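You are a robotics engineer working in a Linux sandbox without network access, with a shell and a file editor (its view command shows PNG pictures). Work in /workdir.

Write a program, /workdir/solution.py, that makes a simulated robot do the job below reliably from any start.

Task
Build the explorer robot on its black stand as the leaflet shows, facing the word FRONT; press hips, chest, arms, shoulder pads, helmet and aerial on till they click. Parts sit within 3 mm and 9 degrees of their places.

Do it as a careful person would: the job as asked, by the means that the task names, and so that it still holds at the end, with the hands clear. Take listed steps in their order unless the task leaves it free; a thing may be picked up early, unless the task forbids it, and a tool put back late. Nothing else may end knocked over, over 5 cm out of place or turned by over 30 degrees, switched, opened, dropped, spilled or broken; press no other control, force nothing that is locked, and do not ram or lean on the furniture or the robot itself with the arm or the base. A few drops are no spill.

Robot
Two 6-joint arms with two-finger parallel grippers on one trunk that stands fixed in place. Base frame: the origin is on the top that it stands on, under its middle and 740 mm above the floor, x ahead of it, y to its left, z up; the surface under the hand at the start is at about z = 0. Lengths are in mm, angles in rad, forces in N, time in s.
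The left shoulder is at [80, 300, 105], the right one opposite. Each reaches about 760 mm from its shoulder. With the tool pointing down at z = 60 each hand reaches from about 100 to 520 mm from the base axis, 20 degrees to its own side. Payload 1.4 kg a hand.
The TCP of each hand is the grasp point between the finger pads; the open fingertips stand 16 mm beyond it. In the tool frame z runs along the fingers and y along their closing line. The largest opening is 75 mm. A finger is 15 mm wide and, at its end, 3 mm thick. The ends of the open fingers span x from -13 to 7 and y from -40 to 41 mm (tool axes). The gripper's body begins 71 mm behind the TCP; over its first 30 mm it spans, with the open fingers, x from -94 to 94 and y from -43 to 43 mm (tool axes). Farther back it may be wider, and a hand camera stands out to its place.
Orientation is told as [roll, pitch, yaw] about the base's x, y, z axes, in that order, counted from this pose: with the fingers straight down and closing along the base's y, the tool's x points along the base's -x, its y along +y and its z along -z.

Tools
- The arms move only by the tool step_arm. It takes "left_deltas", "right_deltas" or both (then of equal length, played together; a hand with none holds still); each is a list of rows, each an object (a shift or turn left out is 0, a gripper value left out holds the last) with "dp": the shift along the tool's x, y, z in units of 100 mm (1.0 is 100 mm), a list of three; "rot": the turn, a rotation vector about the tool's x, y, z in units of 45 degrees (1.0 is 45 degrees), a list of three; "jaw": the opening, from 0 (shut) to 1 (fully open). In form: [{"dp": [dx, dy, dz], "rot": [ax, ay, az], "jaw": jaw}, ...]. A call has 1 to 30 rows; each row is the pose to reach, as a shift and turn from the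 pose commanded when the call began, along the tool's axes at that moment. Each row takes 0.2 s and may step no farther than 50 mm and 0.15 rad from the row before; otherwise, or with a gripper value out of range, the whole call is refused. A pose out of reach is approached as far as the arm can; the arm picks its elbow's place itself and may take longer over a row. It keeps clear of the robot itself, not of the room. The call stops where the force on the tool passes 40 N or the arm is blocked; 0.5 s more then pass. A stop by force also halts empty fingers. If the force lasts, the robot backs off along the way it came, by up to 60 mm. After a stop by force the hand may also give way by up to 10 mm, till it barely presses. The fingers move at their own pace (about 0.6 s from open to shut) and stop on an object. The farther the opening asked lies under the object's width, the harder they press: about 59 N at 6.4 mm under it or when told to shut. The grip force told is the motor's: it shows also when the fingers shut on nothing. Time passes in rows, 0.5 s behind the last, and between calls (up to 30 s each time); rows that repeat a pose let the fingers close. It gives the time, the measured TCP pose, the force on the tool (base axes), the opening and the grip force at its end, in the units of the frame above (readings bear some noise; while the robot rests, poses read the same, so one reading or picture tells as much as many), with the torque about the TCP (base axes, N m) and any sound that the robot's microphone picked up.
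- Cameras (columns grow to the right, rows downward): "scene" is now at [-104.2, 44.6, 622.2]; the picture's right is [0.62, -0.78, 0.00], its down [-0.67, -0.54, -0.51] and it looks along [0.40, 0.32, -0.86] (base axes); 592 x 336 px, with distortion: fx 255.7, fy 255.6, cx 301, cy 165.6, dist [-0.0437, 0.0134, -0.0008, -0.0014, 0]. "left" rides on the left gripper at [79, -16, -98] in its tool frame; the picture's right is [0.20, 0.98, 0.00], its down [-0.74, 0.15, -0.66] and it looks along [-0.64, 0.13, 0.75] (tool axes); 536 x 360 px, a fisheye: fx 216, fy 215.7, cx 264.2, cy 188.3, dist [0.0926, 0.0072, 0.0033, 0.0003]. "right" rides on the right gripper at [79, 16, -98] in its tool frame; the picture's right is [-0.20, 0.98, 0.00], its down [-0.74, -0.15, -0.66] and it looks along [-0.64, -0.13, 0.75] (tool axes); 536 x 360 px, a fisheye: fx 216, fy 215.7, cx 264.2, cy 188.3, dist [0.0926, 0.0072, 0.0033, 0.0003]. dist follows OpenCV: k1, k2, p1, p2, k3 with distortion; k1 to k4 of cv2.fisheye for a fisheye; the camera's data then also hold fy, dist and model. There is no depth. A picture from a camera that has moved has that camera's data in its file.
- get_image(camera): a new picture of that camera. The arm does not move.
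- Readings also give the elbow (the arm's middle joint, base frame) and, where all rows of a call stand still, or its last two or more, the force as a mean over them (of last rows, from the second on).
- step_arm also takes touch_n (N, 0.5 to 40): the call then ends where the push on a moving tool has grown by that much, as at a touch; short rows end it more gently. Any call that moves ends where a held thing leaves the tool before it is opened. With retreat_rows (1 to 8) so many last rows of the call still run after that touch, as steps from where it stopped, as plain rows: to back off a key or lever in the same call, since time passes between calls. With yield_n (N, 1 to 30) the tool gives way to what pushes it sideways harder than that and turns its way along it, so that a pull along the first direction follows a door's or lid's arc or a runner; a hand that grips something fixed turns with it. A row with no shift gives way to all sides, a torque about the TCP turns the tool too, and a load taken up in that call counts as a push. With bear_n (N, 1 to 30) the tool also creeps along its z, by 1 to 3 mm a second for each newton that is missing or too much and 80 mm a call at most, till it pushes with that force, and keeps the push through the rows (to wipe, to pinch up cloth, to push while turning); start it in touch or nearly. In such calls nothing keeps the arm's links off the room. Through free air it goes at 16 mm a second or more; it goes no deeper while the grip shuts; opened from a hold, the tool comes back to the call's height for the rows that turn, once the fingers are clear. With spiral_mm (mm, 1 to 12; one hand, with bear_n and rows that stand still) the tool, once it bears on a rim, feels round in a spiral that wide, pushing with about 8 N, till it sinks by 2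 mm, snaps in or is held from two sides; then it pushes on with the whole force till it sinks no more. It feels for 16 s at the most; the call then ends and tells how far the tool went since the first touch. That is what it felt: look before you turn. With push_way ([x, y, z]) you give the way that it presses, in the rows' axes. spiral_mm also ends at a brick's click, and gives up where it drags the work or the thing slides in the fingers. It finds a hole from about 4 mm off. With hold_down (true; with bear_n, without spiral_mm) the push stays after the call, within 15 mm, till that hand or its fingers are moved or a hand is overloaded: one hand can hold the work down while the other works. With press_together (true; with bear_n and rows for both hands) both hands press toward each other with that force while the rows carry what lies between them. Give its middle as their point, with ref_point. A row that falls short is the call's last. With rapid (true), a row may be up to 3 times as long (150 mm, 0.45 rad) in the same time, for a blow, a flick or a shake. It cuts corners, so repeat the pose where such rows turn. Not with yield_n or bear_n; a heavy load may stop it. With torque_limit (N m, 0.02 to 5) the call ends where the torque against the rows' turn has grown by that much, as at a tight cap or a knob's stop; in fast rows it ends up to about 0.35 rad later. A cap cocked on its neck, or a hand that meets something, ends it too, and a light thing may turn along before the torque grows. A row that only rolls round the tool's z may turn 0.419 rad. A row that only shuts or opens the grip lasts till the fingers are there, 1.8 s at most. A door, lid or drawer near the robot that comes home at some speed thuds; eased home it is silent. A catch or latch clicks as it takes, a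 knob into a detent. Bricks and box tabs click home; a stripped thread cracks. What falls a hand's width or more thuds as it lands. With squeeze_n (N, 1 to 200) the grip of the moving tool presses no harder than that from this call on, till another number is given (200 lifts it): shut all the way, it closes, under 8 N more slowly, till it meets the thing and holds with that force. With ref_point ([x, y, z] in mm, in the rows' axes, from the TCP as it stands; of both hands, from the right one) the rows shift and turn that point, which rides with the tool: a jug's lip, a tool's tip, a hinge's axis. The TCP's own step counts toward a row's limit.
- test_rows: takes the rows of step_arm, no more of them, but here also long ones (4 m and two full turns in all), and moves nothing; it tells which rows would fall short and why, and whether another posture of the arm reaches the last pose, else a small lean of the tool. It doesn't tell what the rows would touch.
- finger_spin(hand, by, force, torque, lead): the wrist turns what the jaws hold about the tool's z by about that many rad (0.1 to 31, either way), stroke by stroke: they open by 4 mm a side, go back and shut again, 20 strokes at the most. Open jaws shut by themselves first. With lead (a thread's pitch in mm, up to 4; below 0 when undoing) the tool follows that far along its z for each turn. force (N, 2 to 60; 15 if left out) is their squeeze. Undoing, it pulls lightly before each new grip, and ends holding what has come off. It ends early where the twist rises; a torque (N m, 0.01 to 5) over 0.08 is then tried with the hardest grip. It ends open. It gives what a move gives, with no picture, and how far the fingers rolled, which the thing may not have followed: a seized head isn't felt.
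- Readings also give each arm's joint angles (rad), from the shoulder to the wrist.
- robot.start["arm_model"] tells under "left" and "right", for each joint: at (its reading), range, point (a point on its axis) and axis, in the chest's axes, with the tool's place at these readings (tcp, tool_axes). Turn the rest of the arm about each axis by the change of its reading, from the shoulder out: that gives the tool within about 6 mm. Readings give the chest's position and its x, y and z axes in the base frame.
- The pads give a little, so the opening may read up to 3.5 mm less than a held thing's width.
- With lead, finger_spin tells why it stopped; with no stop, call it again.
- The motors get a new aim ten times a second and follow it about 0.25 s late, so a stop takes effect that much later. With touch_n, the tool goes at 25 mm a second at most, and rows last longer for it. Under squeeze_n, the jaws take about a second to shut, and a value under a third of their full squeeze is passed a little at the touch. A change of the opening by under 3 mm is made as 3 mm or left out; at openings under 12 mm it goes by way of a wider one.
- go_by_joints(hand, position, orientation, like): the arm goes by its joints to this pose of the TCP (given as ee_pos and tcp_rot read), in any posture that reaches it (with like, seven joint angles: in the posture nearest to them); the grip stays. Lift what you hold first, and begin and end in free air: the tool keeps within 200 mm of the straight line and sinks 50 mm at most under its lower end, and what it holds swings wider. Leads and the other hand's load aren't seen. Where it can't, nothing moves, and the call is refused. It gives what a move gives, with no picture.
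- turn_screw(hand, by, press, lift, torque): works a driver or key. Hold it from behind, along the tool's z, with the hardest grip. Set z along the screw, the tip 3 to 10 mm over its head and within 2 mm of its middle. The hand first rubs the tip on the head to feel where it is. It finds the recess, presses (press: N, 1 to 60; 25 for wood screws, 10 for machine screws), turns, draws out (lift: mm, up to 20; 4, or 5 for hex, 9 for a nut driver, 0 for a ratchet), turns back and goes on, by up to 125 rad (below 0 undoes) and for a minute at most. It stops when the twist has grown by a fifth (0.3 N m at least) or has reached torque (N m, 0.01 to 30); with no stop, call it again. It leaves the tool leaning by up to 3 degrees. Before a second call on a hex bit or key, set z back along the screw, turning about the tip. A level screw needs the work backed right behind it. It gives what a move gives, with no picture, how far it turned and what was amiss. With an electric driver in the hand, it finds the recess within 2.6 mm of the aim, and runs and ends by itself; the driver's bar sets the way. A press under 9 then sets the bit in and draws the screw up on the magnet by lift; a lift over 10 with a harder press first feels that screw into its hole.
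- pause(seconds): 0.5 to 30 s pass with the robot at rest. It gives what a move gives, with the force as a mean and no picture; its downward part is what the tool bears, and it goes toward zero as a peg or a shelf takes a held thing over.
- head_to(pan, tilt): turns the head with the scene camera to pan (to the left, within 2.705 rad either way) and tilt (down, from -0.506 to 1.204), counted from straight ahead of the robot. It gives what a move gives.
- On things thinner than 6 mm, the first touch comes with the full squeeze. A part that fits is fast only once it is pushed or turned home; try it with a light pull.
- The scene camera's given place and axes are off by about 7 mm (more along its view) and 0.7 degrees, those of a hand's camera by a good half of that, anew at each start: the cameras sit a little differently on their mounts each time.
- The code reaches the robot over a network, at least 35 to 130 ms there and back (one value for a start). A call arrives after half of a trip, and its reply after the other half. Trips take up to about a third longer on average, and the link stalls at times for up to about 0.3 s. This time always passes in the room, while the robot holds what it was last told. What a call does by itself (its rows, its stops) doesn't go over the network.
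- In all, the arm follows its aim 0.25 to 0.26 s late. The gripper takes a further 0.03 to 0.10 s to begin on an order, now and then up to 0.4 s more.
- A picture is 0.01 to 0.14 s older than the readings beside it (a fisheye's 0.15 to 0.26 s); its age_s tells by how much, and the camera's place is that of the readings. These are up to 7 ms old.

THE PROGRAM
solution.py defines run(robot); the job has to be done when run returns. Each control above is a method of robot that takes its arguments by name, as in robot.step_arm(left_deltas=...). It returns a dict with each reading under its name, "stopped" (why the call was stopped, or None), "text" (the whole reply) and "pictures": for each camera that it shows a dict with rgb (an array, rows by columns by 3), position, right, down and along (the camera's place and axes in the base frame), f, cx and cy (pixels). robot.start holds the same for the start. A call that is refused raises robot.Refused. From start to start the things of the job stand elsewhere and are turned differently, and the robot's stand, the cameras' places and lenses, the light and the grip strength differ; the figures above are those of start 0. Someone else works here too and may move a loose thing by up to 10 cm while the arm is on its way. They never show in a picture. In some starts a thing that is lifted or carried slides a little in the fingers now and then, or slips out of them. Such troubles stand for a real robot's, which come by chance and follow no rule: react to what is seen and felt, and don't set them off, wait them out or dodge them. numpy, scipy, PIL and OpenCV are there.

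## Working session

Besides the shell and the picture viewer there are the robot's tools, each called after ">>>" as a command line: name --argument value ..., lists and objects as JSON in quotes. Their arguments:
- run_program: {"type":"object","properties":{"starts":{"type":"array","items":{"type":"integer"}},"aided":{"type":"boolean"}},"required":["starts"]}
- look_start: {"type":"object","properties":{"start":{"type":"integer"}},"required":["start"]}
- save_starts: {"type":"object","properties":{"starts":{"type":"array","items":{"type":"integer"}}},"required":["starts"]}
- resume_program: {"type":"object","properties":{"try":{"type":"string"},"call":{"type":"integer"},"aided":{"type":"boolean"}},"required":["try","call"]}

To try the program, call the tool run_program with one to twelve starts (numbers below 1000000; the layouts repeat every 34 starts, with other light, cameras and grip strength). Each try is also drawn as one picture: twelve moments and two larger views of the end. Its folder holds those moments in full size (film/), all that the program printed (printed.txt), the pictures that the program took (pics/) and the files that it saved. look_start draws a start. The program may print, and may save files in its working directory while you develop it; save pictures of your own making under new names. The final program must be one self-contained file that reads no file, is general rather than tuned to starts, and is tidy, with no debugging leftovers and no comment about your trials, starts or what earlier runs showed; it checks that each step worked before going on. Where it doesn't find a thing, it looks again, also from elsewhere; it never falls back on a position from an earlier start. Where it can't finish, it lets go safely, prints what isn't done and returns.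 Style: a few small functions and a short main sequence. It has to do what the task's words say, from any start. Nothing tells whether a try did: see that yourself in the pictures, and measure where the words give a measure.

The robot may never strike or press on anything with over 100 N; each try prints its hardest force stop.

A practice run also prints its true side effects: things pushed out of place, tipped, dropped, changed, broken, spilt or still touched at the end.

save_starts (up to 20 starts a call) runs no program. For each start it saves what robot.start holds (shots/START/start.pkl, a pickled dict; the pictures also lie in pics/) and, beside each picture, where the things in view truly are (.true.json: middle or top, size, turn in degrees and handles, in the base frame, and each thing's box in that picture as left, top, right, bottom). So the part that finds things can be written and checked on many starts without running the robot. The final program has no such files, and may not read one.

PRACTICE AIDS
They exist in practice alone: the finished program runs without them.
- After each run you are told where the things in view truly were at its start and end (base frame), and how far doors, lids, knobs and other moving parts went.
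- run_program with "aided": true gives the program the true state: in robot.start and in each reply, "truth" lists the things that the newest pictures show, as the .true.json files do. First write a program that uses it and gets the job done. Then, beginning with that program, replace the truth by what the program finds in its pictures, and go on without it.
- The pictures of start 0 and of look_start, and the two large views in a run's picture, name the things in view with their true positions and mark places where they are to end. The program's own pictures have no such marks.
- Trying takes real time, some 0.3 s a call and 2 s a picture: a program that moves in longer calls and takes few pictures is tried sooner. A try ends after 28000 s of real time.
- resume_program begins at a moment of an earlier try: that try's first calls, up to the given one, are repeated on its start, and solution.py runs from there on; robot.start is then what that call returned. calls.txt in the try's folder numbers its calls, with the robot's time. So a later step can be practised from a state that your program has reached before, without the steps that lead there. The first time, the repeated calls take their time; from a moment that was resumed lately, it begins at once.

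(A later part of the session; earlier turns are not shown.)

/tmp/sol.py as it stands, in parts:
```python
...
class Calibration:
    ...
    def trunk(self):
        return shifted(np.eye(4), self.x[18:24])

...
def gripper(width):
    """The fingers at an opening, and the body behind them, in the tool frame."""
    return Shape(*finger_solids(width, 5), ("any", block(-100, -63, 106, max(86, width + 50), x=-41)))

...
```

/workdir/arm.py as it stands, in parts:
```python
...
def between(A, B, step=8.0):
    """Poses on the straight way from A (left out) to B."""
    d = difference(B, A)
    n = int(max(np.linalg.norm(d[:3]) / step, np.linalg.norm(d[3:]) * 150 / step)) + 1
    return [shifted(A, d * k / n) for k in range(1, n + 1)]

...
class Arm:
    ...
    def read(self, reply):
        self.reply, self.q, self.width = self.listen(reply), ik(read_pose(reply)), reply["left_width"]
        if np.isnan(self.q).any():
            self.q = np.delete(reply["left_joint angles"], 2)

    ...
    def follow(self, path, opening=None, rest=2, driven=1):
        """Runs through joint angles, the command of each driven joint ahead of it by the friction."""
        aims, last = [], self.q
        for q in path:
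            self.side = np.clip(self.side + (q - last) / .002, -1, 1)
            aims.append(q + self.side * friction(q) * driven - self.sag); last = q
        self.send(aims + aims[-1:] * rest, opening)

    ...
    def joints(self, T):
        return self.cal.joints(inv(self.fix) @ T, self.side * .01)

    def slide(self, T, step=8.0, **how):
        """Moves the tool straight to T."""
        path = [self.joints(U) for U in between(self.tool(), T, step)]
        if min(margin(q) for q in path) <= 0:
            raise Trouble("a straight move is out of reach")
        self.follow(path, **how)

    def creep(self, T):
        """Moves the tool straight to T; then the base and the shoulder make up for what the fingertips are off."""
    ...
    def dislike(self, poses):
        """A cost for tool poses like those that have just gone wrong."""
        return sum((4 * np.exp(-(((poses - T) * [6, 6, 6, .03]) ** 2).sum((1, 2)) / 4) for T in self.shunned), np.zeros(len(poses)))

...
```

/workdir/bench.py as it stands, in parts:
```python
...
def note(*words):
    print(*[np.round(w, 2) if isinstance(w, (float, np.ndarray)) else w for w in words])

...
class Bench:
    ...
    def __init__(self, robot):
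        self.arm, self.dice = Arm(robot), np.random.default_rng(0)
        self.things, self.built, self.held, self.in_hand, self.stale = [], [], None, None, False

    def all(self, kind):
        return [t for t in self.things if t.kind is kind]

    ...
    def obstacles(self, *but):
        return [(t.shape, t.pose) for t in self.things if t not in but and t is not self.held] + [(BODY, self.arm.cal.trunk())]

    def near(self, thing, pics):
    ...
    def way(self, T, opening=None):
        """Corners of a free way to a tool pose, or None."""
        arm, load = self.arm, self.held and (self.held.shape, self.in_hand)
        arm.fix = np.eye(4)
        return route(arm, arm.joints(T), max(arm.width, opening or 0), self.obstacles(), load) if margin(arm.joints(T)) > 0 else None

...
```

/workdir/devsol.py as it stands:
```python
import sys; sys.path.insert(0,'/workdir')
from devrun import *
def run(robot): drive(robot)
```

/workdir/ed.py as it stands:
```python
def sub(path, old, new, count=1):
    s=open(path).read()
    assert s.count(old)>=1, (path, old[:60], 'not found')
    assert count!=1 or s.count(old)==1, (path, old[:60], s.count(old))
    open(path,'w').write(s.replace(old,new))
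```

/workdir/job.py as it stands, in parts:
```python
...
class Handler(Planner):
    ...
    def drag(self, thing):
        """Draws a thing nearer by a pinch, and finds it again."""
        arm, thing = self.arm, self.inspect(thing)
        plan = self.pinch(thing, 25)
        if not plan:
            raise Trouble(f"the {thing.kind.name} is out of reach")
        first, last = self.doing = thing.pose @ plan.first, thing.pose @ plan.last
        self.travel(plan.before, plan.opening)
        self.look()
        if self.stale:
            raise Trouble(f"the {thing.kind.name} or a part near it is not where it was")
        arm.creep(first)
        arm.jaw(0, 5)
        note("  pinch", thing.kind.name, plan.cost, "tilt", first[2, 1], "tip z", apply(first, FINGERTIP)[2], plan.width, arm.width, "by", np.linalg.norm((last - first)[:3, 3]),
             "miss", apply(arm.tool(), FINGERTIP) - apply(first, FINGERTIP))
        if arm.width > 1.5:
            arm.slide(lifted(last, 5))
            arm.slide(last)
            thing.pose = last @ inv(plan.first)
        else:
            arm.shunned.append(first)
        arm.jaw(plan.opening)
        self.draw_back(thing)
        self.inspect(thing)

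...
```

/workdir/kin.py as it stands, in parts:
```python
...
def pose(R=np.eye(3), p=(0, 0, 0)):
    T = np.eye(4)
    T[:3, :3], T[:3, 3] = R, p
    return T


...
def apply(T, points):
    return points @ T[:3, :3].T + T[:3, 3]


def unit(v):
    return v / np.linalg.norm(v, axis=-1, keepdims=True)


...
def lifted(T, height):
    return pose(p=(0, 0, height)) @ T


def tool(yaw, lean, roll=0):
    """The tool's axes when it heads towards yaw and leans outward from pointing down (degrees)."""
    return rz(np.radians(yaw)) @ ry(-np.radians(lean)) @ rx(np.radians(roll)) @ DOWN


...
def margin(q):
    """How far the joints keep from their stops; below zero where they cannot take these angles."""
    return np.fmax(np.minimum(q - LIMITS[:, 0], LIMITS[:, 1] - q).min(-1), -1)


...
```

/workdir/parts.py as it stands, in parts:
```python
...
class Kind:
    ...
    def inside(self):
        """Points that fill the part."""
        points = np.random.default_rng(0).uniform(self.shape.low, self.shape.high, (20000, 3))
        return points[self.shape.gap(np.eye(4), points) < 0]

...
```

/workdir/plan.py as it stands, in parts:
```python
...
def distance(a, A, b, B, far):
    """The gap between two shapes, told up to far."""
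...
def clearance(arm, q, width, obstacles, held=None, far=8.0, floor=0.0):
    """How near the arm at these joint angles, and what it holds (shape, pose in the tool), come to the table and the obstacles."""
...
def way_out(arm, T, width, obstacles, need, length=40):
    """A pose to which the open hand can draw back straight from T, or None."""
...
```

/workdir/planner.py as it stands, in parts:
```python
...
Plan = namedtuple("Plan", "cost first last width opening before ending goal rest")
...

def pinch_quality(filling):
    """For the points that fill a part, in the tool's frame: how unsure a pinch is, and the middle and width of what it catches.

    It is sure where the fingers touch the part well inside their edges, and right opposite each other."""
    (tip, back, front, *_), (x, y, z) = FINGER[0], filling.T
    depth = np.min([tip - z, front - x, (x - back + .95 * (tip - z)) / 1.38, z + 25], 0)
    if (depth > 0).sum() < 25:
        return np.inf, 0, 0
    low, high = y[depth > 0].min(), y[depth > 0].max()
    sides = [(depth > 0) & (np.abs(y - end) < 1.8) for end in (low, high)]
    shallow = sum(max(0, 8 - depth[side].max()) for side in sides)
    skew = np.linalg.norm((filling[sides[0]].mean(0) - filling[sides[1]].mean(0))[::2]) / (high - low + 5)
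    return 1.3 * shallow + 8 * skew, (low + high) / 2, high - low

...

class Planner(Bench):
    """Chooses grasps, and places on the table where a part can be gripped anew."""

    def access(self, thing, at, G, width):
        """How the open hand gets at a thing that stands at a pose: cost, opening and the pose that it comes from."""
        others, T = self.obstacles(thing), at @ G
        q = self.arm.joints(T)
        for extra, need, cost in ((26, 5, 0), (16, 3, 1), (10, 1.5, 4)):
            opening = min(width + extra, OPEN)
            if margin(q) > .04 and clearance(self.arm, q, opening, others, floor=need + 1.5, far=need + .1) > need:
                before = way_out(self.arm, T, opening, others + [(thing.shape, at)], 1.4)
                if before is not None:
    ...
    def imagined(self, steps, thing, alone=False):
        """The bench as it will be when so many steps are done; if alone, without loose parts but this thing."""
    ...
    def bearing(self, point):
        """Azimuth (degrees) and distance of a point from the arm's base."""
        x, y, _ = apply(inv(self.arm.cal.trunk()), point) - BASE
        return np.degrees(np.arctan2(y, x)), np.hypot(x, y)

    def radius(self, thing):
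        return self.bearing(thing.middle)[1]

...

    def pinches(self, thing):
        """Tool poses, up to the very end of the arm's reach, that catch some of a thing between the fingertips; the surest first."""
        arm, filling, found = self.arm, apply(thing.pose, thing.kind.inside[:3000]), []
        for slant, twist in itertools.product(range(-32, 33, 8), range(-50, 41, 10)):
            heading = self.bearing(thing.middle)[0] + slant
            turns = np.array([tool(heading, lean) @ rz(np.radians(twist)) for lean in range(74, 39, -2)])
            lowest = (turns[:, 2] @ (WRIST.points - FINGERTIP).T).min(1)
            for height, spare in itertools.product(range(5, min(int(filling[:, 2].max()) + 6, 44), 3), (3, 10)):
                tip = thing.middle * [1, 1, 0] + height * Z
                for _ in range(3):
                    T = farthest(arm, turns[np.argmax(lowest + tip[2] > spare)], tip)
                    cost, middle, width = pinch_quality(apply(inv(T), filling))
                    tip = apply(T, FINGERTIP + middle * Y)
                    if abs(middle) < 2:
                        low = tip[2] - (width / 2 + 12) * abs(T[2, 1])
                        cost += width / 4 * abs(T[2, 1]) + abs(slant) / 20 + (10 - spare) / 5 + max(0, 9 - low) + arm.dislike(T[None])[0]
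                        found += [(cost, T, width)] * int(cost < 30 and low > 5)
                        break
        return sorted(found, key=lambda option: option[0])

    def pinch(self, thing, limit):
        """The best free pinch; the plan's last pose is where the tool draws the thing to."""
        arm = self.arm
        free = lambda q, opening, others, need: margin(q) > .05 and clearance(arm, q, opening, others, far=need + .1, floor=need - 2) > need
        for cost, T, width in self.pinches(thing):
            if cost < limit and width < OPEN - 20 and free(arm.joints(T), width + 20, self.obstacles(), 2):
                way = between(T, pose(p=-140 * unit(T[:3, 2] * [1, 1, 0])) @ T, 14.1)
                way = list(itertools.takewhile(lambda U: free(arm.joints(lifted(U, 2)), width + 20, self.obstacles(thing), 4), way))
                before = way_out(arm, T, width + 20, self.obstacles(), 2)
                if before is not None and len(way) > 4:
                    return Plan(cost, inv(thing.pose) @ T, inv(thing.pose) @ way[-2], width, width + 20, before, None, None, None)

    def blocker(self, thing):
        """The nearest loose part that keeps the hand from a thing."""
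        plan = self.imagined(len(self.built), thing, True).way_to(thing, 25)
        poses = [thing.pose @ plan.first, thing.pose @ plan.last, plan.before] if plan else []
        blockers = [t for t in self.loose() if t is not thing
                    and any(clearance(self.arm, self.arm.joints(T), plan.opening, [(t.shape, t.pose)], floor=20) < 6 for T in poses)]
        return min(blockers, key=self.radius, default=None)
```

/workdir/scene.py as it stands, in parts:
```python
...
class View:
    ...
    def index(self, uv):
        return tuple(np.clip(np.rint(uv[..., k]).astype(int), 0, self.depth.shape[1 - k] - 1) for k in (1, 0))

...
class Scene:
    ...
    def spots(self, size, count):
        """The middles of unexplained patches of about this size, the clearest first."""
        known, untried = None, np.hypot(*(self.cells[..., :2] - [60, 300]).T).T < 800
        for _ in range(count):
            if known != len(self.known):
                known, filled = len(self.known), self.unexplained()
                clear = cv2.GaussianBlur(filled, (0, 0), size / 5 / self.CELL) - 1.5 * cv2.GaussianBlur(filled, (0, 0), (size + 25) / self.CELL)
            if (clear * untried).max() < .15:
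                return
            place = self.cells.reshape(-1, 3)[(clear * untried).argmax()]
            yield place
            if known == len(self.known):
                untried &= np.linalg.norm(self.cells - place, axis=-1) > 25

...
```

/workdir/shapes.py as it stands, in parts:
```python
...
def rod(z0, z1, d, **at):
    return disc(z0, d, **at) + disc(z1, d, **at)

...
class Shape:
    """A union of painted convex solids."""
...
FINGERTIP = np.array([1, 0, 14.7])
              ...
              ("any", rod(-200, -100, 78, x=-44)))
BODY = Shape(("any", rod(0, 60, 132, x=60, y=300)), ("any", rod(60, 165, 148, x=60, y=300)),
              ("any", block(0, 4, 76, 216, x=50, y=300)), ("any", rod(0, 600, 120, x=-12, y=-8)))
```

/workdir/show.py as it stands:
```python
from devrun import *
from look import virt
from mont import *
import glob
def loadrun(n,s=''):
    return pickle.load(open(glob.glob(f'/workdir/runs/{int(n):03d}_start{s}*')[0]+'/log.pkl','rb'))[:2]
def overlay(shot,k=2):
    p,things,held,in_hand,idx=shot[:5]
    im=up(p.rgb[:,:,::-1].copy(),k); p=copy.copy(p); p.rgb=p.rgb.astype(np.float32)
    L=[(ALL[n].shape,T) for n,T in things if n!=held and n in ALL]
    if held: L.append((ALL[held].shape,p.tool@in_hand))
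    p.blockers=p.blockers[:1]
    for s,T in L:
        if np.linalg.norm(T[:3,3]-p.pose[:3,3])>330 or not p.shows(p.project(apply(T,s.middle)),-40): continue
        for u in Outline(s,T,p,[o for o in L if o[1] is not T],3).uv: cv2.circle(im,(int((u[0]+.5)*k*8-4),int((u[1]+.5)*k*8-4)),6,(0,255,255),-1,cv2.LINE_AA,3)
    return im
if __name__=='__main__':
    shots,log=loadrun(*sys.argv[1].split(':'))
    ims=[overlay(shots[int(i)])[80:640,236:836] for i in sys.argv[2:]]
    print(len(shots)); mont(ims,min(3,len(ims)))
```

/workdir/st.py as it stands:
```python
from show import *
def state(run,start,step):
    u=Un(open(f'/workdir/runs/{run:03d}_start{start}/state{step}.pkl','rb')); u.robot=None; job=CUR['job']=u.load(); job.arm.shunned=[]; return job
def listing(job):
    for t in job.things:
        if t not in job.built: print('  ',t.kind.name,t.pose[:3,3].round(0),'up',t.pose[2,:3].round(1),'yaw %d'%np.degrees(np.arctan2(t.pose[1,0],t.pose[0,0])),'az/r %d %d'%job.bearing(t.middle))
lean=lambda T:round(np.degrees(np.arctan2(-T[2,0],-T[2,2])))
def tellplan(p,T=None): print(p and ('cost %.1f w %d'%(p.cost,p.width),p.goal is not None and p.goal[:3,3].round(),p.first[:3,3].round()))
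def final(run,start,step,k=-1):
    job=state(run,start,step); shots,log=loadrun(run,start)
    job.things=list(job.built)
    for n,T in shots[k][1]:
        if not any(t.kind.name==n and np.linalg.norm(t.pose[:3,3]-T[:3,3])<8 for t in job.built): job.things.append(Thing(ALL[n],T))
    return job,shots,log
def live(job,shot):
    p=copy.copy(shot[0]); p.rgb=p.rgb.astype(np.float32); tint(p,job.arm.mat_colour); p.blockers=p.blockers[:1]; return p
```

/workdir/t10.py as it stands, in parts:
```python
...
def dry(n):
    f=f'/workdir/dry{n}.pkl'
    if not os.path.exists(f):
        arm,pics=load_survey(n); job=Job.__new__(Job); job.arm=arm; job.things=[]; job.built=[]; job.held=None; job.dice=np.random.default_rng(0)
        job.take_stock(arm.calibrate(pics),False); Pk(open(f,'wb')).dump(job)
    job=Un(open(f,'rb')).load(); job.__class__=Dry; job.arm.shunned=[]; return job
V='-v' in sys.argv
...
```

View /workdir/v/a.png

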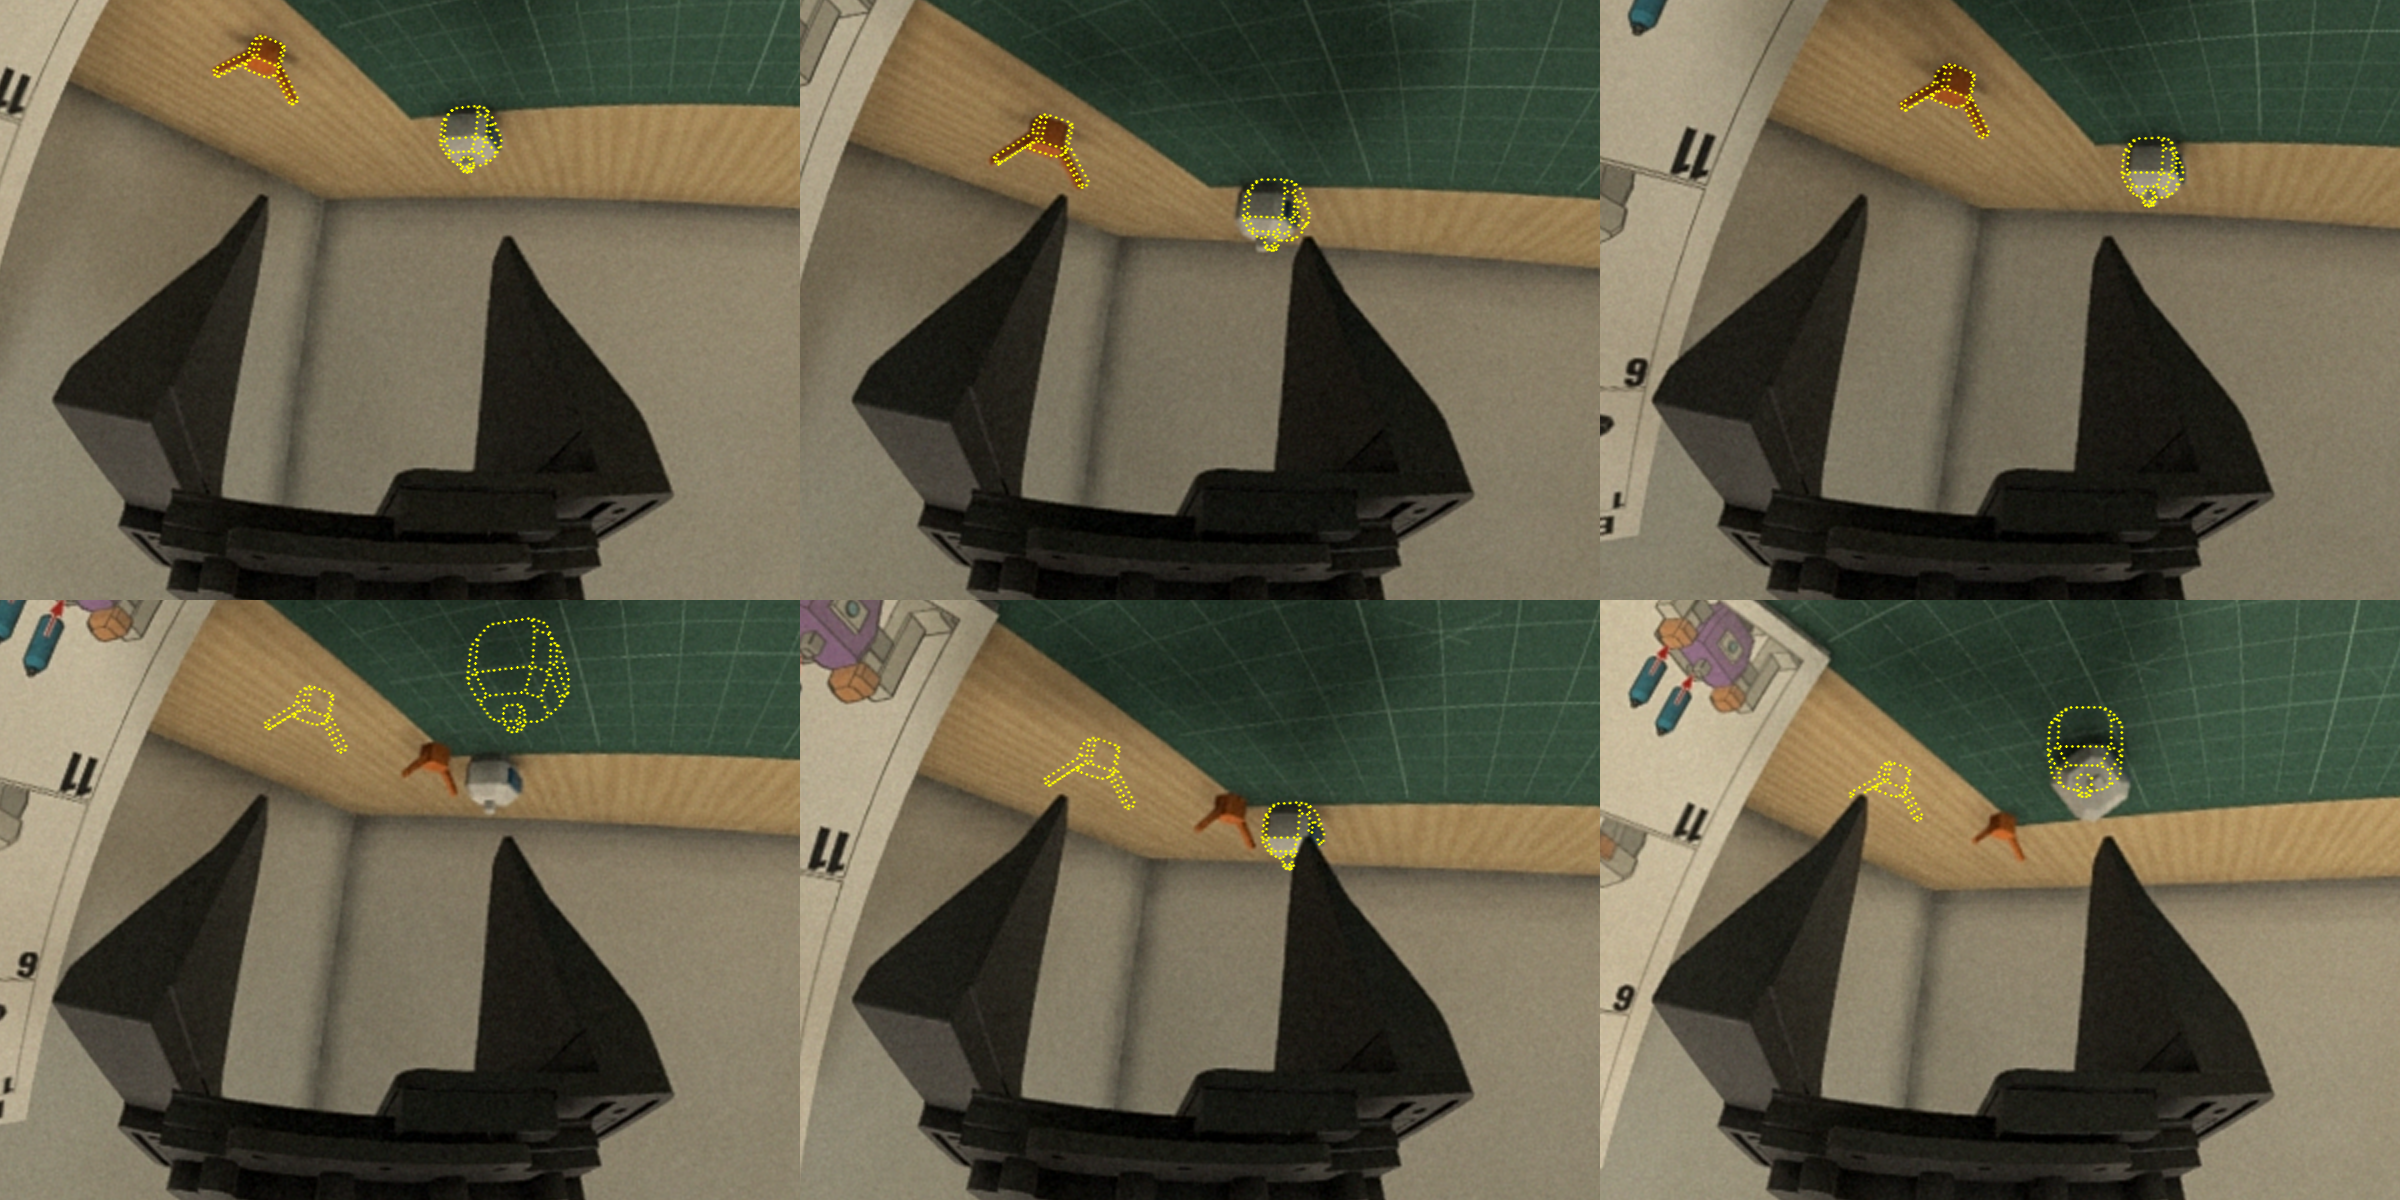

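```bash
cd /workdir && python3 - <<'E'
import re
from ed import sub
t=open('planner.py').read()
a=t.index('def pinch_quality'); b=t.index('class Planner')
t=t[:a]+'''def pinch_quality(poses, filling, halves):
    """For tool poses: how unsure a pinch is, and the middle and width of the filling that it catches within half its opening.

    It is sure where the fingers touch the part well inside their edges, and right opposite each other."""
    (tip, back, front, *_), R = FINGER[0], np.float32(poses[:, :3, :3].transpose(2, 0, 1))
    x, y, z = R @ np.float32(filling.T) - (R * np.float32(poses[:, :3, 3])).sum(-1, keepdims=True)
    depth = np.minimum(np.minimum(tip - z, z + 25), np.minimum(front - x, (x - back + .95 * (tip - z)) / 1.38))
    caught = (depth > 0) & (np.abs(y) < halves[:, None])
    low, high = np.where(caught, y, OPEN).min(1), np.where(caught, y, -OPEN).max(1)
    sides = [caught & (np.abs(y - end[:, None]) < 1.8) for end in (low, high)]
    shallow = sum(np.maximum(0, 8 - (depth * side).max(1)) for side in sides)
    skew = np.hypot(*[np.subtract(*[(v * side).sum(1) / (side.sum(1) + .01) for side in sides]) for v in (x, z)]) / (np.abs(high - low) + 5)
    return np.where(caught.sum(1) > 10, 1.3 * shallow + 8 * skew, 30), (low + high) / 2, high - low

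def farthest(arm, poses):
    """The tool poses, moved on a little, or back as far as the arm's reach asks."""
    ahead, shift = np.zeros_like(poses), np.full((len(poses), 1, 1), -12.)
    ahead[:, :2, 3] = unit(poses[:, :2, 2])
    for step in (12, 6, 3, 1.5, .75):
        reached = margin(ik(inv(arm.cal.trunk()) @ (poses + shift * ahead)) - arm.cal.x[:6]) > .065
        shift += np.where(reached, step, -step)[:, None, None]
    return poses + (shift - .75) * ahead

'''+t[b:]
a=t.index('    def pinches'); b=t.index('    def blocker')
t=t[:a]+'''    def pinches(self, thing, slant):
        """Cost, tool pose and width of the pinches, up to the very end of the arm's reach, that head so far off the arm's way.

        They aim at the middle and at both ends of the thing; each is also judged a little high, low and short."""
        shape, filling, options = thing.shape, apply(thing.pose, thing.kind.inside[:1000]), []
        aims = apply(thing.pose, shape.middle + np.outer([0, -.35, .35], (shape.high - shape.low) * X)) * [1, 1, 0]
        for twist in range(-60, 51, 10):
            turns = np.array([tool(self.bearing(thing.middle)[0] + slant, lean) @ rz(np.radians(twist)) for lean in range(78, 39, -2)])
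            lowest = (turns[:, 2] @ (WRIST.points - FINGERTIP).T).min(1)
            for height, spare in itertools.product(range(5, min(int(filling[:, 2].max()) + 6, 44), 3), (4, 10)):
                R = turns[np.argmax(lowest + height > spare)]
                options += [(pose(R, aim + height * Z - R @ FINGERTIP), half, (10 - spare) / 5) for aim, half in zip(aims, (OPEN / 2, 13, 13))]
        poses, halves, costs = map(np.array, zip(*options))
        for _ in range(2):
            poses = farthest(self.arm, poses)
            quality, middle, widths = pinch_quality(poses, filling, halves)
            poses[:, :3, 3] += middle[:, None] * poses[:, :3, 1]
            tilts = np.abs(poses[:, 2, 1])
            low = poses[:, 2] @ [*FINGERTIP, 1] - (widths / 2 + 12) * tilts
            costs, kept = costs + (quality + widths / 10 * tilts + abs(slant) / 20 + np.maximum(0, 9 - low) / 2) * _, (quality < 18) & (low > 5 * _)
            poses, halves, costs, widths = poses[kept], halves[kept], costs[kept], widths[kept]
            settled = np.abs(middle[kept]) < 2.5
        return list(zip(costs[settled], poses[settled], widths[settled]))

'''+t[a:b][t[a:b].index('    def pinch(self'):]+t[b:]
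open('planner.py','w').write(t)
E
sed -n '/def pinches/,/def blocker/p' planner.py | tail -16
```

```text
            settled = np.abs(middle[kept]) < 2.5
        return list(zip(costs[settled], poses[settled], widths[settled]))

    def pinch(self, thing, limit):
        """The best free pinch; the plan's last pose is where the tool draws the thing to."""
        arm = self.arm
        free = lambda q, opening, others, need: margin(q) > .05 and clearance(arm, q, opening, others, far=need + .1, floor=need - 2) > need
        for cost, T, width in self.pinches(thing):
            if cost < limit and width < OPEN - 20 and free(arm.joints(T), width + 20, self.obstacles(), 2):
                way = between(T, pose(p=-140 * unit(T[:3, 2] * [1, 1, 0])) @ T, 14.1)
                way = list(itertools.takewhile(lambda U: free(arm.joints(lifted(U, 2)), width + 20, self.obstacles(thing), 4), way))
                before = way_out(arm, T, width + 20, self.obstacles(), 2)
                if before is not None and len(way) > 4:
                    return Plan(cost, inv(thing.pose) @ T, inv(thing.pose) @ way[-2], width, width + 20, before, None, None, None)

    def blocker(self, thing):
```

```bash
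cd /workdir && python3 - <<'E'
t=open('planner.py').read()
a=t.index('def farthest'); b=t.index('class Planner')
t=t[:a]+'''def pinch_poses(thing, heading):
    """Tool poses of one heading that aim past the middle and both ends of a thing, each with half its opening.

    They lean as far as keeps the camera off the table."""
    shape, found = thing.shape, []
    aims = apply(thing.pose, shape.middle + np.outer([0, -.35, .35], (shape.high - shape.low) * X)) * [1, 1, 0] + rz(np.radians(heading)) @ X * 14
    for twist in range(-60, 51, 10):
        turns = np.array([tool(heading, lean) @ rz(np.radians(twist)) for lean in range(78, 39, -2)])
        lowest = (turns[:, 2] @ (WRIST.points - FINGERTIP).T).min(1)
        for height, spare in itertools.product(range(5, min(int(2 * thing.middle[2]) + 6, 44), 3), (4, 10)):
            R = turns[np.argmax(lowest + height > spare)]
            found += [(pose(R, aim + height * Z - R @ FINGERTIP), half) for aim, half in zip(aims, (OPEN / 2, 13, 13))]
    return map(np.array, zip(*found))

def within_reach(arm, poses):
    """The tool poses, drawn back as far as the arm's reach asks."""
    back = np.zeros_like(poses)
    back[:, :2, 3] = -unit(poses[:, :2, 2])
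    for step in (24, 12, 6, 3, 1.5, .75, .4):
        beyond = margin(ik(inv(arm.cal.trunk()) @ (poses + (step - .4) * back)) - arm.cal.x[:6]) < .065
        poses = poses + beyond[:, None, None] * step * back
    return poses

'''+t[b:]
a=t.index('    def pinches'); b=t.index('    def blocker')
t=t[:a]+'''    def pinches(self, thing):
        """Cost, tool pose and width of pinches that catch some of a thing between the fingertips, also if they come high, low or short."""
        filling, found = apply(thing.pose, thing.kind.inside[:1000]), []
        for slant in range(-32, 33, 8):
            heading = self.bearing(thing.middle)[0] + slant
            poses, halves = pinch_poses(thing, heading)
            poses = within_reach(self.arm, poses)
            quality, middle, _ = pinch_quality(poses, filling, halves)
            poses[:, :3, 3] += middle[:, None] * poses[:, :3, 1]
            poses, halves = within_reach(self.arm, poses[quality < 16]), halves[quality < 16]
            quality, middle, widths = pinch_quality(poses, filling, halves)
            worst = np.max([pinch_quality(poses, filling + error, halves)[0] for error in (3 * Z, -3 * Z, rz(np.radians(heading)) @ X * 3)], 0)
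            tilts, camera = np.abs(poses[:, 2, 1]), (poses[:, 2, :3] @ WRIST.points.T).min(1) + poses[:, 2, 3]
            finger = poses[:, 2] @ [*FINGERTIP, 1] - (widths / 2 + 12) * tilts
            costs = (quality + worst) / 2 + widths / 10 * tilts + abs(slant) / 20 + np.maximum(0, 10 - camera) / 5 + np.maximum(0, 9 - finger) / 2
            found += itertools.compress(zip(costs, poses, widths), (np.abs(middle) < 2.5) & (finger > 4) & (widths < OPEN - 20))
        return found

    def pinch(self, thing, limit):
        """The best free pinch; the plan's last pose is where the tool draws the thing to."""
        arm, key = self.arm, thing.pose.tobytes()
        if key not in self.known_pinches:
            self.known_pinches[key] = self.pinches(thing)
        free = lambda q, opening, others, need: margin(q) > .05 and clearance(arm, q, opening, others, far=need + .1, floor=need - 2) > need
        options = [(cost + arm.dislike(T[None])[0] / 2, T, width) for cost, T, width in self.known_pinches[key] if cost < limit]
        for cost, T, width in sorted(options, key=lambda option: option[0]):
            if free(arm.joints(T), width + 20, self.obstacles(), 2):
                way = between(T, pose(p=-140 * unit(T[:3, 2] * [1, 1, 0])) @ T, 14.1)
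                way = list(itertools.takewhile(lambda U: free(arm.joints(lifted(U, 5)), width + 20, self.obstacles(thing), 4), way))
                before = way_out(arm, T, width + 20, self.obstacles(), 2)
                if before is not None and len(way) > 4:
                    return Plan(cost, inv(thing.pose) @ T, inv(thing.pose) @ way[-2], width, width + 20, before, None, None, None)

'''+t[b:]
t=t.replace('''    """Chooses grasps, and places on the table where a part can be gripped anew."""
''','''    """Chooses grasps, and places on the table where a part can be gripped anew."""
    known_pinches = {}
''')
open('planner.py','w').write(t)
E
cat > t68.py <<'E'
from st import *
cases=[(51,0,6),(40,5,6),(51,9,6),(51,10,6),(40,11,6),(51,12,7),(33,1,6)]
for run,start,step in cases:
    job=state(run,start,step)
    for kind in (HELMET,AERIAL):
        t=job.all(kind)[0]
        if job.radius(t)<660: continue
        t0=time.time(); P=job.pinches(t); t1=time.time(); job.known_pinches[t.pose.tobytes()]=P; p=job.imagined(6,t,True).pinch(t,25)
        az,r=job.bearing(t.middle); psi=(np.degrees(np.arctan2(t.pose[1,0],t.pose[0,0]))-az+90)%180-90
        if not p: print(start,kind.name,'r%d psi%d'%(r,psi),'none',len(P)); continue
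        T=t.pose@p.first; print(start,kind.name,'r%d psi%d'%(r,psi),'best %.1f used %.1f w %.0f'%(min(x[0] for x in P),p.cost,p.width),'tip',apply(p.first,FINGERTIP).round(),'y',p.first[:3,1].round(1),'lean %d'%np.degrees(np.arccos(-T[2,2])),'q3 %.2f'%job.arm.joints(T)[2],len(P),'%.1fs %.1fs'%(t1-t0,time.time()-t1))
E
python3 t68.py
```

```text
0 helmet r724 psi8 best 7.0 used 9.3 w 26 tip [ 5. -0. 17.] y [ 0.1 -0.9 -0.4] lean 57 q3 0.49 638 0.7s 0.1s
0 aerial r700 psi37 best 4.1 used 4.6 w 5 tip [-25.   7.  18.] y [-0.5 -0.7 -0.6] lean 63 q3 0.49 1160 0.4s 0.0s
5 helmet r689 psi74 best 2.2 used 3.3 w 32 tip [ 0.  1. 11.] y [-1.  0. -0.] lean 52 q3 0.50 1651 0.8s 0.0s
5 aerial r708 psi-10 best 1.5 used 1.5 w 4 tip [14. -0. 14.] y [ 0. -1. -0.] lean 52 q3 0.51 1100 0.4s 0.0s
9 helmet r744 psi47 best 9.4 used 10.1 w 25 tip [-7. -3. 23.] y [-0.2 -0.8 -0.6] lean 65 q3 0.48 197 0.4s 0.0s
9 aerial r707 psi68 best 1.6 used 3.9 w 5 tip [-22.  13.  16.] y [-0.7 -0.4 -0.6] lean 63 q3 0.52 767 0.4s 0.0s
10 aerial r734 psi38 best 3.5 used 3.5 w 4 tip [13.  3. 17.] y [-0.7 -0.2  0.6] lean 57 q3 0.49 567 0.4s 0.0s
11 aerial r741 psi15 best 4.5 used 4.5 w 5 tip [13.  1. 17.] y [-0.6 -0.4  0.6] lean 58 q3 0.49 880 0.4s 0.0s
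12 aerial r697 psi66 best 2.2 used 9.8 w 4 tip [-20.   4.  21.] y [-0.8 -0.3 -0.6] lean 65 q3 0.51 1088 0.5s 0.3s
1 helmet r722 psi-83 best 5.5 used 12.3 w 24 tip [  7. -11.  21.] y [ 0.8  0.1 -0.6] lean 63 q3 0.50 427 0.6s 0.0s
1 aerial r688 psi69 best 1.9 used 1.9 w 5 tip [-23.  12.  15.] y [-0.6 -0.6 -0.6] lean 59 q3 0.84 1369 0.5s 0.0s
```

```bash
cd /workdir && cat > t79.py <<'E'
from st import *
for run,start in ((33,1),(51,0),(51,9)):
    job=state(run,start,6); arm=job.arm; t=job.all(HELMET)[0]; P=sorted(job.pinches(t),key=lambda o:o[0]); n=0
    for cost,T,w in P:
        cam=apply(T,WRIST.points)[:,2].min()
        if cam<2: continue
        q=arm.joints(T)
        print(start,'%.1f w %.0f'%(cost,w),'cam %.1f fing %.1f own %.1f own30 %.1f'%(cam,apply(T,gripper(round(w+20)).points)[:,2].min(),distance(gripper(round(w+20)),T,t.shape,t.pose,9),distance(gripper(round(w+30)),T,t.shape,t.pose,9)),'m %.3f'%margin(q),'tip',apply(inv(t.pose)@T,FINGERTIP).round(),'tilt %.2f'%T[2,1],way_out(arm,T,w+20,[(t.shape,t.pose)],2) is not None); n+=1
        if n>7: break
E
python3 t79.py
```

```text
1 5.5 w 21 cam 5.0 fing 4.1 own -5.1 own30 -1.1 m 0.110 tip [-7. -2. 18.] tilt -0.43 False
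1 7.1 w 22 cam 5.0 fing 3.9 own -5.0 own30 -0.9 m 0.123 tip [-7. -3. 18.] tilt -0.43 False
1 7.4 w 21 cam 9.5 fing 0.6 own -6.9 own30 -4.1 m 0.135 tip [ -7. -13.  17.] tilt -0.57 False
1 7.8 w 21 cam 9.5 fing 0.6 own -6.9 own30 -3.7 m 0.119 tip [ -9. -11.  17.] tilt -0.57 False
1 8.0 w 21 cam 9.4 fing 2.0 own -7.7 own30 -3.0 m 0.129 tip [ 8. -2. 20.] tilt 0.65 True
1 8.2 w 21 cam 4.4 fing 0.2 own -6.5 own30 -3.3 m 0.248 tip [ -7. -14.  17.] tilt -0.58 False
1 8.5 w 22 cam 9.7 fing 0.5 own -6.9 own30 -3.3 m 0.141 tip [ -6. -12.  17.] tilt -0.57 False
1 8.6 w 21 cam 2.5 fing 6.5 own -5.9 own30 -0.9 m 0.093 tip [-7. -3. 21.] tilt -0.44 False
0 7.0 w 25 cam 12.8 fing 1.5 own -0.7 own30 2.5 m 0.536 tip [-2. -3. 23.] tilt -0.71 True
0 7.1 w 25 cam 9.6 fing 4.3 own 1.6 own30 5.7 m 0.258 tip [-2. -5. 23.] tilt -0.58 True
0 7.3 w 26 cam 7.1 fing 1.5 own 2.4 own30 5.4 m 0.254 tip [-2. -5. 20.] tilt -0.58 True
0 7.3 w 25 cam 12.7 fing 1.4 own -0.2 own30 3.4 m 0.477 tip [-2. -5. 23.] tilt -0.71 True
0 7.4 w 25 cam 4.7 fing 4.1 own 1.6 own30 5.7 m 0.343 tip [-2. -5. 23.] tilt -0.59 True
0 7.6 w 25 cam 8.1 fing 1.3 own -0.3 own30 3.2 m 0.528 tip [-2. -5. 23.] tilt -0.72 True
0 7.7 w 23 cam 9.9 fing 3.8 own -2.1 own30 1.7 m 0.601 tip [-2. -2. 24.] tilt -0.72 True
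0 7.7 w 25 cam 12.5 fing 1.2 own -1.0 own30 2.5 m 0.550 tip [-2. -2. 22.] tilt -0.71 True
9 9.4 w 21 cam 10.3 fing 0.4 own -8.1 own30 -3.9 m 0.448 tip [-2.  0. 28.] tilt -0.85 False
9 9.4 w 21 cam 10.3 fing 0.4 own -8.1 own30 -3.9 m 0.448 tip [-2.  0. 28.] tilt -0.85 False
9 10.0 w 21 cam 8.1 fing 2.8 own -7.7 own30 -4.1 m 0.074 tip [ 3.  6. 23.] tilt -0.72 False
9 10.1 w 25 cam 5.2 fing 4.5 own 3.8 own30 7.0 m 0.064 tip [-7. -3. 23.] tilt -0.59 True
9 10.5 w 21 cam 3.2 fing 8.4 own -5.4 own30 -1.3 m 0.173 tip [-1.  4. 26.] tilt -0.60 False
9 10.8 w 22 cam 11.6 fing 5.9 own -3.7 own30 0.8 m 0.154 tip [-2. -0. 26.] tilt -0.72 False
9 10.9 w 21 cam 3.1 fing 2.3 own -7.2 own30 -3.6 m 0.121 tip [ 1.  8. 22.] tilt -0.73 False
9 10.9 w 21 cam 3.5 fing 2.6 own -7.6 own30 -3.9 m 0.302 tip [ 0.  7. 23.] tilt -0.73 False
```

```bash
cd /workdir && python3 - <<'E'
from ed import sub
sub('planner.py',"    return np.where(caught.sum(1) > 10, 1.3 * shallow + 8 * skew, 30),","    return np.where((caught.sum(1) > 10) & (np.maximum(high, -low) < halves - 2), 1.3 * shallow + 8 * skew, 30),")
sub('planner.py',"(OPEN / 2, 13, 13)","(OPEN / 2, 16, 16)")
E
python3 t68.py; python3 t79.py
```

```text
0 helmet r724 psi8 best 12.8 used 13.5 w 32 tip [-2. -2. 19.] y [ 0.1 -0.9 -0.4] lean 59 q3 0.50 150 0.6s 0.0s
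0 aerial r700 psi37 best 4.1 used 4.6 w 5 tip [-25.   7.  18.] y [-0.5 -0.7 -0.6] lean 63 q3 0.49 1101 0.6s 0.0s
5 helmet r689 psi74 best 3.3 used 3.3 w 32 tip [ 0.  1. 11.] y [-1.  0. -0.] lean 52 q3 0.50 664 0.6s 0.0s
5 aerial r708 psi-10 best 1.5 used 1.5 w 4 tip [14. -0. 14.] y [ 0. -1. -0.] lean 52 q3 0.51 997 0.5s 0.0s
9 helmet r744 psi47 best 17.2 used 17.2 w 29 tip [-4. -5. 25.] y [-0.2 -0.8 -0.6] lean 65 q3 0.58 52 0.5s 0.0s
9 aerial r707 psi68 best 1.6 used 3.9 w 5 tip [-22.  13.  16.] y [-0.7 -0.4 -0.6] lean 63 q3 0.52 747 0.5s 0.0s
10 aerial r734 psi38 best 3.5 used 3.5 w 4 tip [13.  3. 17.] y [-0.7 -0.2  0.6] lean 57 q3 0.49 526 0.5s 0.0s
11 aerial r741 psi15 best 4.5 used 4.5 w 5 tip [13.  1. 17.] y [-0.6 -0.4  0.6] lean 58 q3 0.49 802 0.5s 0.0s
12 aerial r697 psi66 best 2.2 used 9.8 w 4 tip [-20.   4.  21.] y [-0.8 -0.3 -0.6] lean 65 q3 0.51 1035 0.6s 0.3s
1 helmet r722 psi-83 best 13.1 used 13.1 w 25 tip [-8. -0. 26.] y [ 0.6 -0.6  0.6] lean 59 q3 0.64 216 0.6s 0.0s
1 aerial r688 psi69 best 1.9 used 1.9 w 5 tip [-23.  12.  15.] y [-0.6 -0.6 -0.6] lean 59 q3 0.84 1250 0.6s 0.0s
1 13.1 w 25 cam 3.3 fing 8.7 own 3.2 own30 6.2 m 0.221 tip [-8. -0. 26.] tilt 0.56 True
1 13.3 w 20 cam 8.8 fing 9.6 own 3.5 own30 6.2 m 0.072 tip [ 6. -5. 26.] tilt -0.59 True
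1 13.3 w 24 cam 10.1 fing 10.8 own 3.9 own30 6.3 m 0.173 tip [-5.  3. 27.] tilt 0.55 True
1 13.7 w 20 cam 14.4 fing 13.7 own 2.0 own30 5.7 m 0.073 tip [ 8. -5. 27.] tilt -0.43 True
1 13.9 w 25 cam 7.7 fing 8.1 own 3.3 own30 6.5 m 0.165 tip [-4.  2. 25.] tilt 0.55 True
1 13.9 w 30 cam 4.2 fing 7.5 own 6.1 own30 9.0 m 0.084 tip [ 1.  5. 19.] tilt -0.29 True
1 14.2 w 20 cam 9.5 fing 13.7 own 2.2 own30 6.3 m 0.141 tip [ 8. -7. 27.] tilt -0.44 True
1 14.7 w 20 cam 9.9 fing 10.7 own 4.0 own30 6.5 m 0.077 tip [ 7. -4. 27.] tilt -0.59 True
0 12.8 w 31 cam 9.6 fing 1.5 own 5.5 own30 9.0 m 0.063 tip [ 5. -1. 17.] tilt -0.42 True
0 13.5 w 32 cam 6.3 fing 3.0 own 7.0 own30 9.0 m 0.075 tip [-2. -2. 19.] tilt -0.43 True
0 13.5 w 32 cam 9.4 fing 1.2 own 6.1 own30 8.4 m 0.063 tip [ 4. -1. 17.] tilt -0.42 True
0 14.3 w 31 cam 11.7 fing 3.7 own 6.4 own30 8.8 m 0.082 tip [ 5. -2. 20.] tilt -0.42 True
0 14.9 w 30 cam 6.6 fing 3.7 own 6.3 own30 9.0 m 0.070 tip [ 3. -2. 20.] tilt -0.43 True
0 15.5 w 30 cam 11.9 fing 4.1 own 6.0 own30 9.0 m 0.076 tip [ 5. -2. 20.] tilt -0.42 True
0 15.6 w 33 cam 6.2 fing 2.6 own 6.3 own30 9.0 m 0.087 tip [-2. -3. 19.] tilt -0.43 True
0 16.1 w 21 cam 11.3 fing 15.2 own 4.9 own30 7.0 m 0.088 tip [-2. -5. 30.] tilt -0.44 True
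9 17.2 w 29 cam 6.8 fing 5.0 own 5.6 own30 9.0 m 0.161 tip [-4. -5. 25.] tilt -0.59 True
9 18.0 w 27 cam 9.5 fing 8.2 own 4.4 own30 7.7 m 0.142 tip [-4. -5. 27.] tilt -0.59 True
9 18.2 w 31 cam 6.1 fing 3.7 own 6.1 own30 9.0 m 0.148 tip [-5. -6. 24.] tilt -0.59 True
9 18.3 w 27 cam 9.4 fing 8.2 own 5.0 own30 8.9 m 0.168 tip [-4. -6. 27.] tilt -0.59 True
9 18.5 w 27 cam 7.0 fing 1.1 own 5.3 own30 9.0 m 0.066 tip [ 6. -4. 20.] tilt -0.58 True
9 18.7 w 30 cam 8.8 fing 2.1 own 5.6 own30 9.0 m 0.090 tip [ 1. -4. 22.] tilt -0.58 True
9 19.1 w 22 cam 6.2 fing 8.3 own 4.2 own30 7.6 m 0.055 tip [ 9.  1. 27.] tilt 0.68 True
9 19.4 w 28 cam 8.7 fing 2.5 own 6.0 own30 9.0 m 0.101 tip [ 1. -4. 22.] tilt -0.58 True
```

```bash
cd /workdir && python3 - <<'E'
from ed import sub
sub('job.py','''        if arm.width > 1.5:
            arm.slide(lifted(last, 5))
            arm.slide(last)
            thing.pose = last @ inv(plan.first)
''','''        if arm.width > 1.5:
            with suppress(Trouble):
                arm.jaw(0, 15)
                arm.follow([arm.q - [0, .015, 0, 0, 0, 0]])
                arm.slide(lifted(last, 10))
                arm.slide(last)
            note("  carried", arm.width, arm.reply["left_gripper_force"], apply(arm.tool(), FINGERTIP) - apply(last, FINGERTIP))
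            thing.pose = arm.tool() @ inv(plan.first)
''')
sub('job.py','''        arm.creep(first)
''','''        arm.creep(first)
        note("  crept", apply(arm.tool(), FINGERTIP) - apply(first, FINGERTIP))
''')
sub('shapes.py','''BODY = Shape(''','''OTHER_HAND = Shape(("any", rod(-30, 320, 200)))
BODY = Shape(''')
sub('bench.py','''        self.things, self.built, self.held, self.in_hand, self.stale = [], [], None, None, False
''','''        self.things, self.built, self.held, self.in_hand, self.stale = [], [], None, None, False
        self.other_hand = pose(p=robot.start["right_ee_pos"])
''')
sub('bench.py','''        return [(t.shape, t.pose) for t in self.things if t not in but and t is not self.held] + [(BODY, self.arm.cal.trunk())]
''','''        things = [(t.shape, t.pose) for t in self.things if t not in but and t is not self.held]
        return things + [(OTHER_HAND, self.other_hand), (BODY, self.arm.cal.trunk())]
''')
sub('scene.py',".T).T < 800",".T).T < 780")
sub('st.py',"job.arm.shunned=[]; return job","job.arm.shunned=[]; job.other_hand=getattr(job,'other_hand',pose(p=(299,-241,150))); return job")
E
cp devsol.py solution.py; cat t10.py | head -30
```

```text
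from off import *
import glob
lean=lambda T:round(np.degrees(np.arctan2(-T[2,0],-T[2,2])))
class Dry(Job):
    def move(s,thing,goal,rest):
        p=s.plan_move(thing,goal); print('  ',len(s.built),'move',thing.kind.name,goal[:2,3].round(),'up',goal[2,:3].round(1),'cost %.1f'%p.cost,'w',p.width,'lean',lean(thing.pose@p.first),lean(goal@p.last)); thing.pose=rest
    def drag(s,thing):
        p=s.pinch(thing,25)
        print('  ',len(s.built),'drag',thing.kind.name,'r %.0f'%s.radius(thing),'cost %.1f tilt %.2f w %.0f'%(p.cost,(thing.pose@p.first)[2,1],p.width),'tip z %.0f'%apply(thing.pose@p.first,[1,0,14.7])[2]); thing.pose=thing.pose@p.last@inv(p.first)
    def mount(s,thing,seat):
        b=s.plan_mount(thing,seat); T=seat.at()@b.last
        if b.cost>8 or V: print('  ',len(s.built),seat.kind.name,'cost %.1f'%b.cost,'w',b.width,'lean',lean(T),'at',b.last[:3,3].round(),'rel',b.ending,'yaw',round(np.degrees(np.arctan2(T[1,1],T[0,1]))-90))
        thing.pose=seat.at(); s.built.append(thing)
def dry(n):
    f=f'/workdir/dry{n}.pkl'
    if not os.path.exists(f):
        arm,pics=load_survey(n); job=Job.__new__(Job); job.arm=arm; job.things=[]; job.built=[]; job.held=None; job.dice=np.random.default_rng(0)
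        job.take_stock(arm.calibrate(pics),False); Pk(open(f,'wb')).dump(job)
    job=Un(open(f,'rb')).load(); job.__class__=Dry; job.arm.shunned=[]; return job
V='-v' in sys.argv
if __name__=='__main__':
  for n in [int(a) for a in sys.argv[1:] if a!='-v']:
    job=dry(n); print('start',n); t0=time.time()
    for step in range(20):
        try: job.build()
        except Trouble as e: print('  FAIL',step,repr(e)); break
    print('  t %.0f'%(time.time()-t0),flush=True)
```

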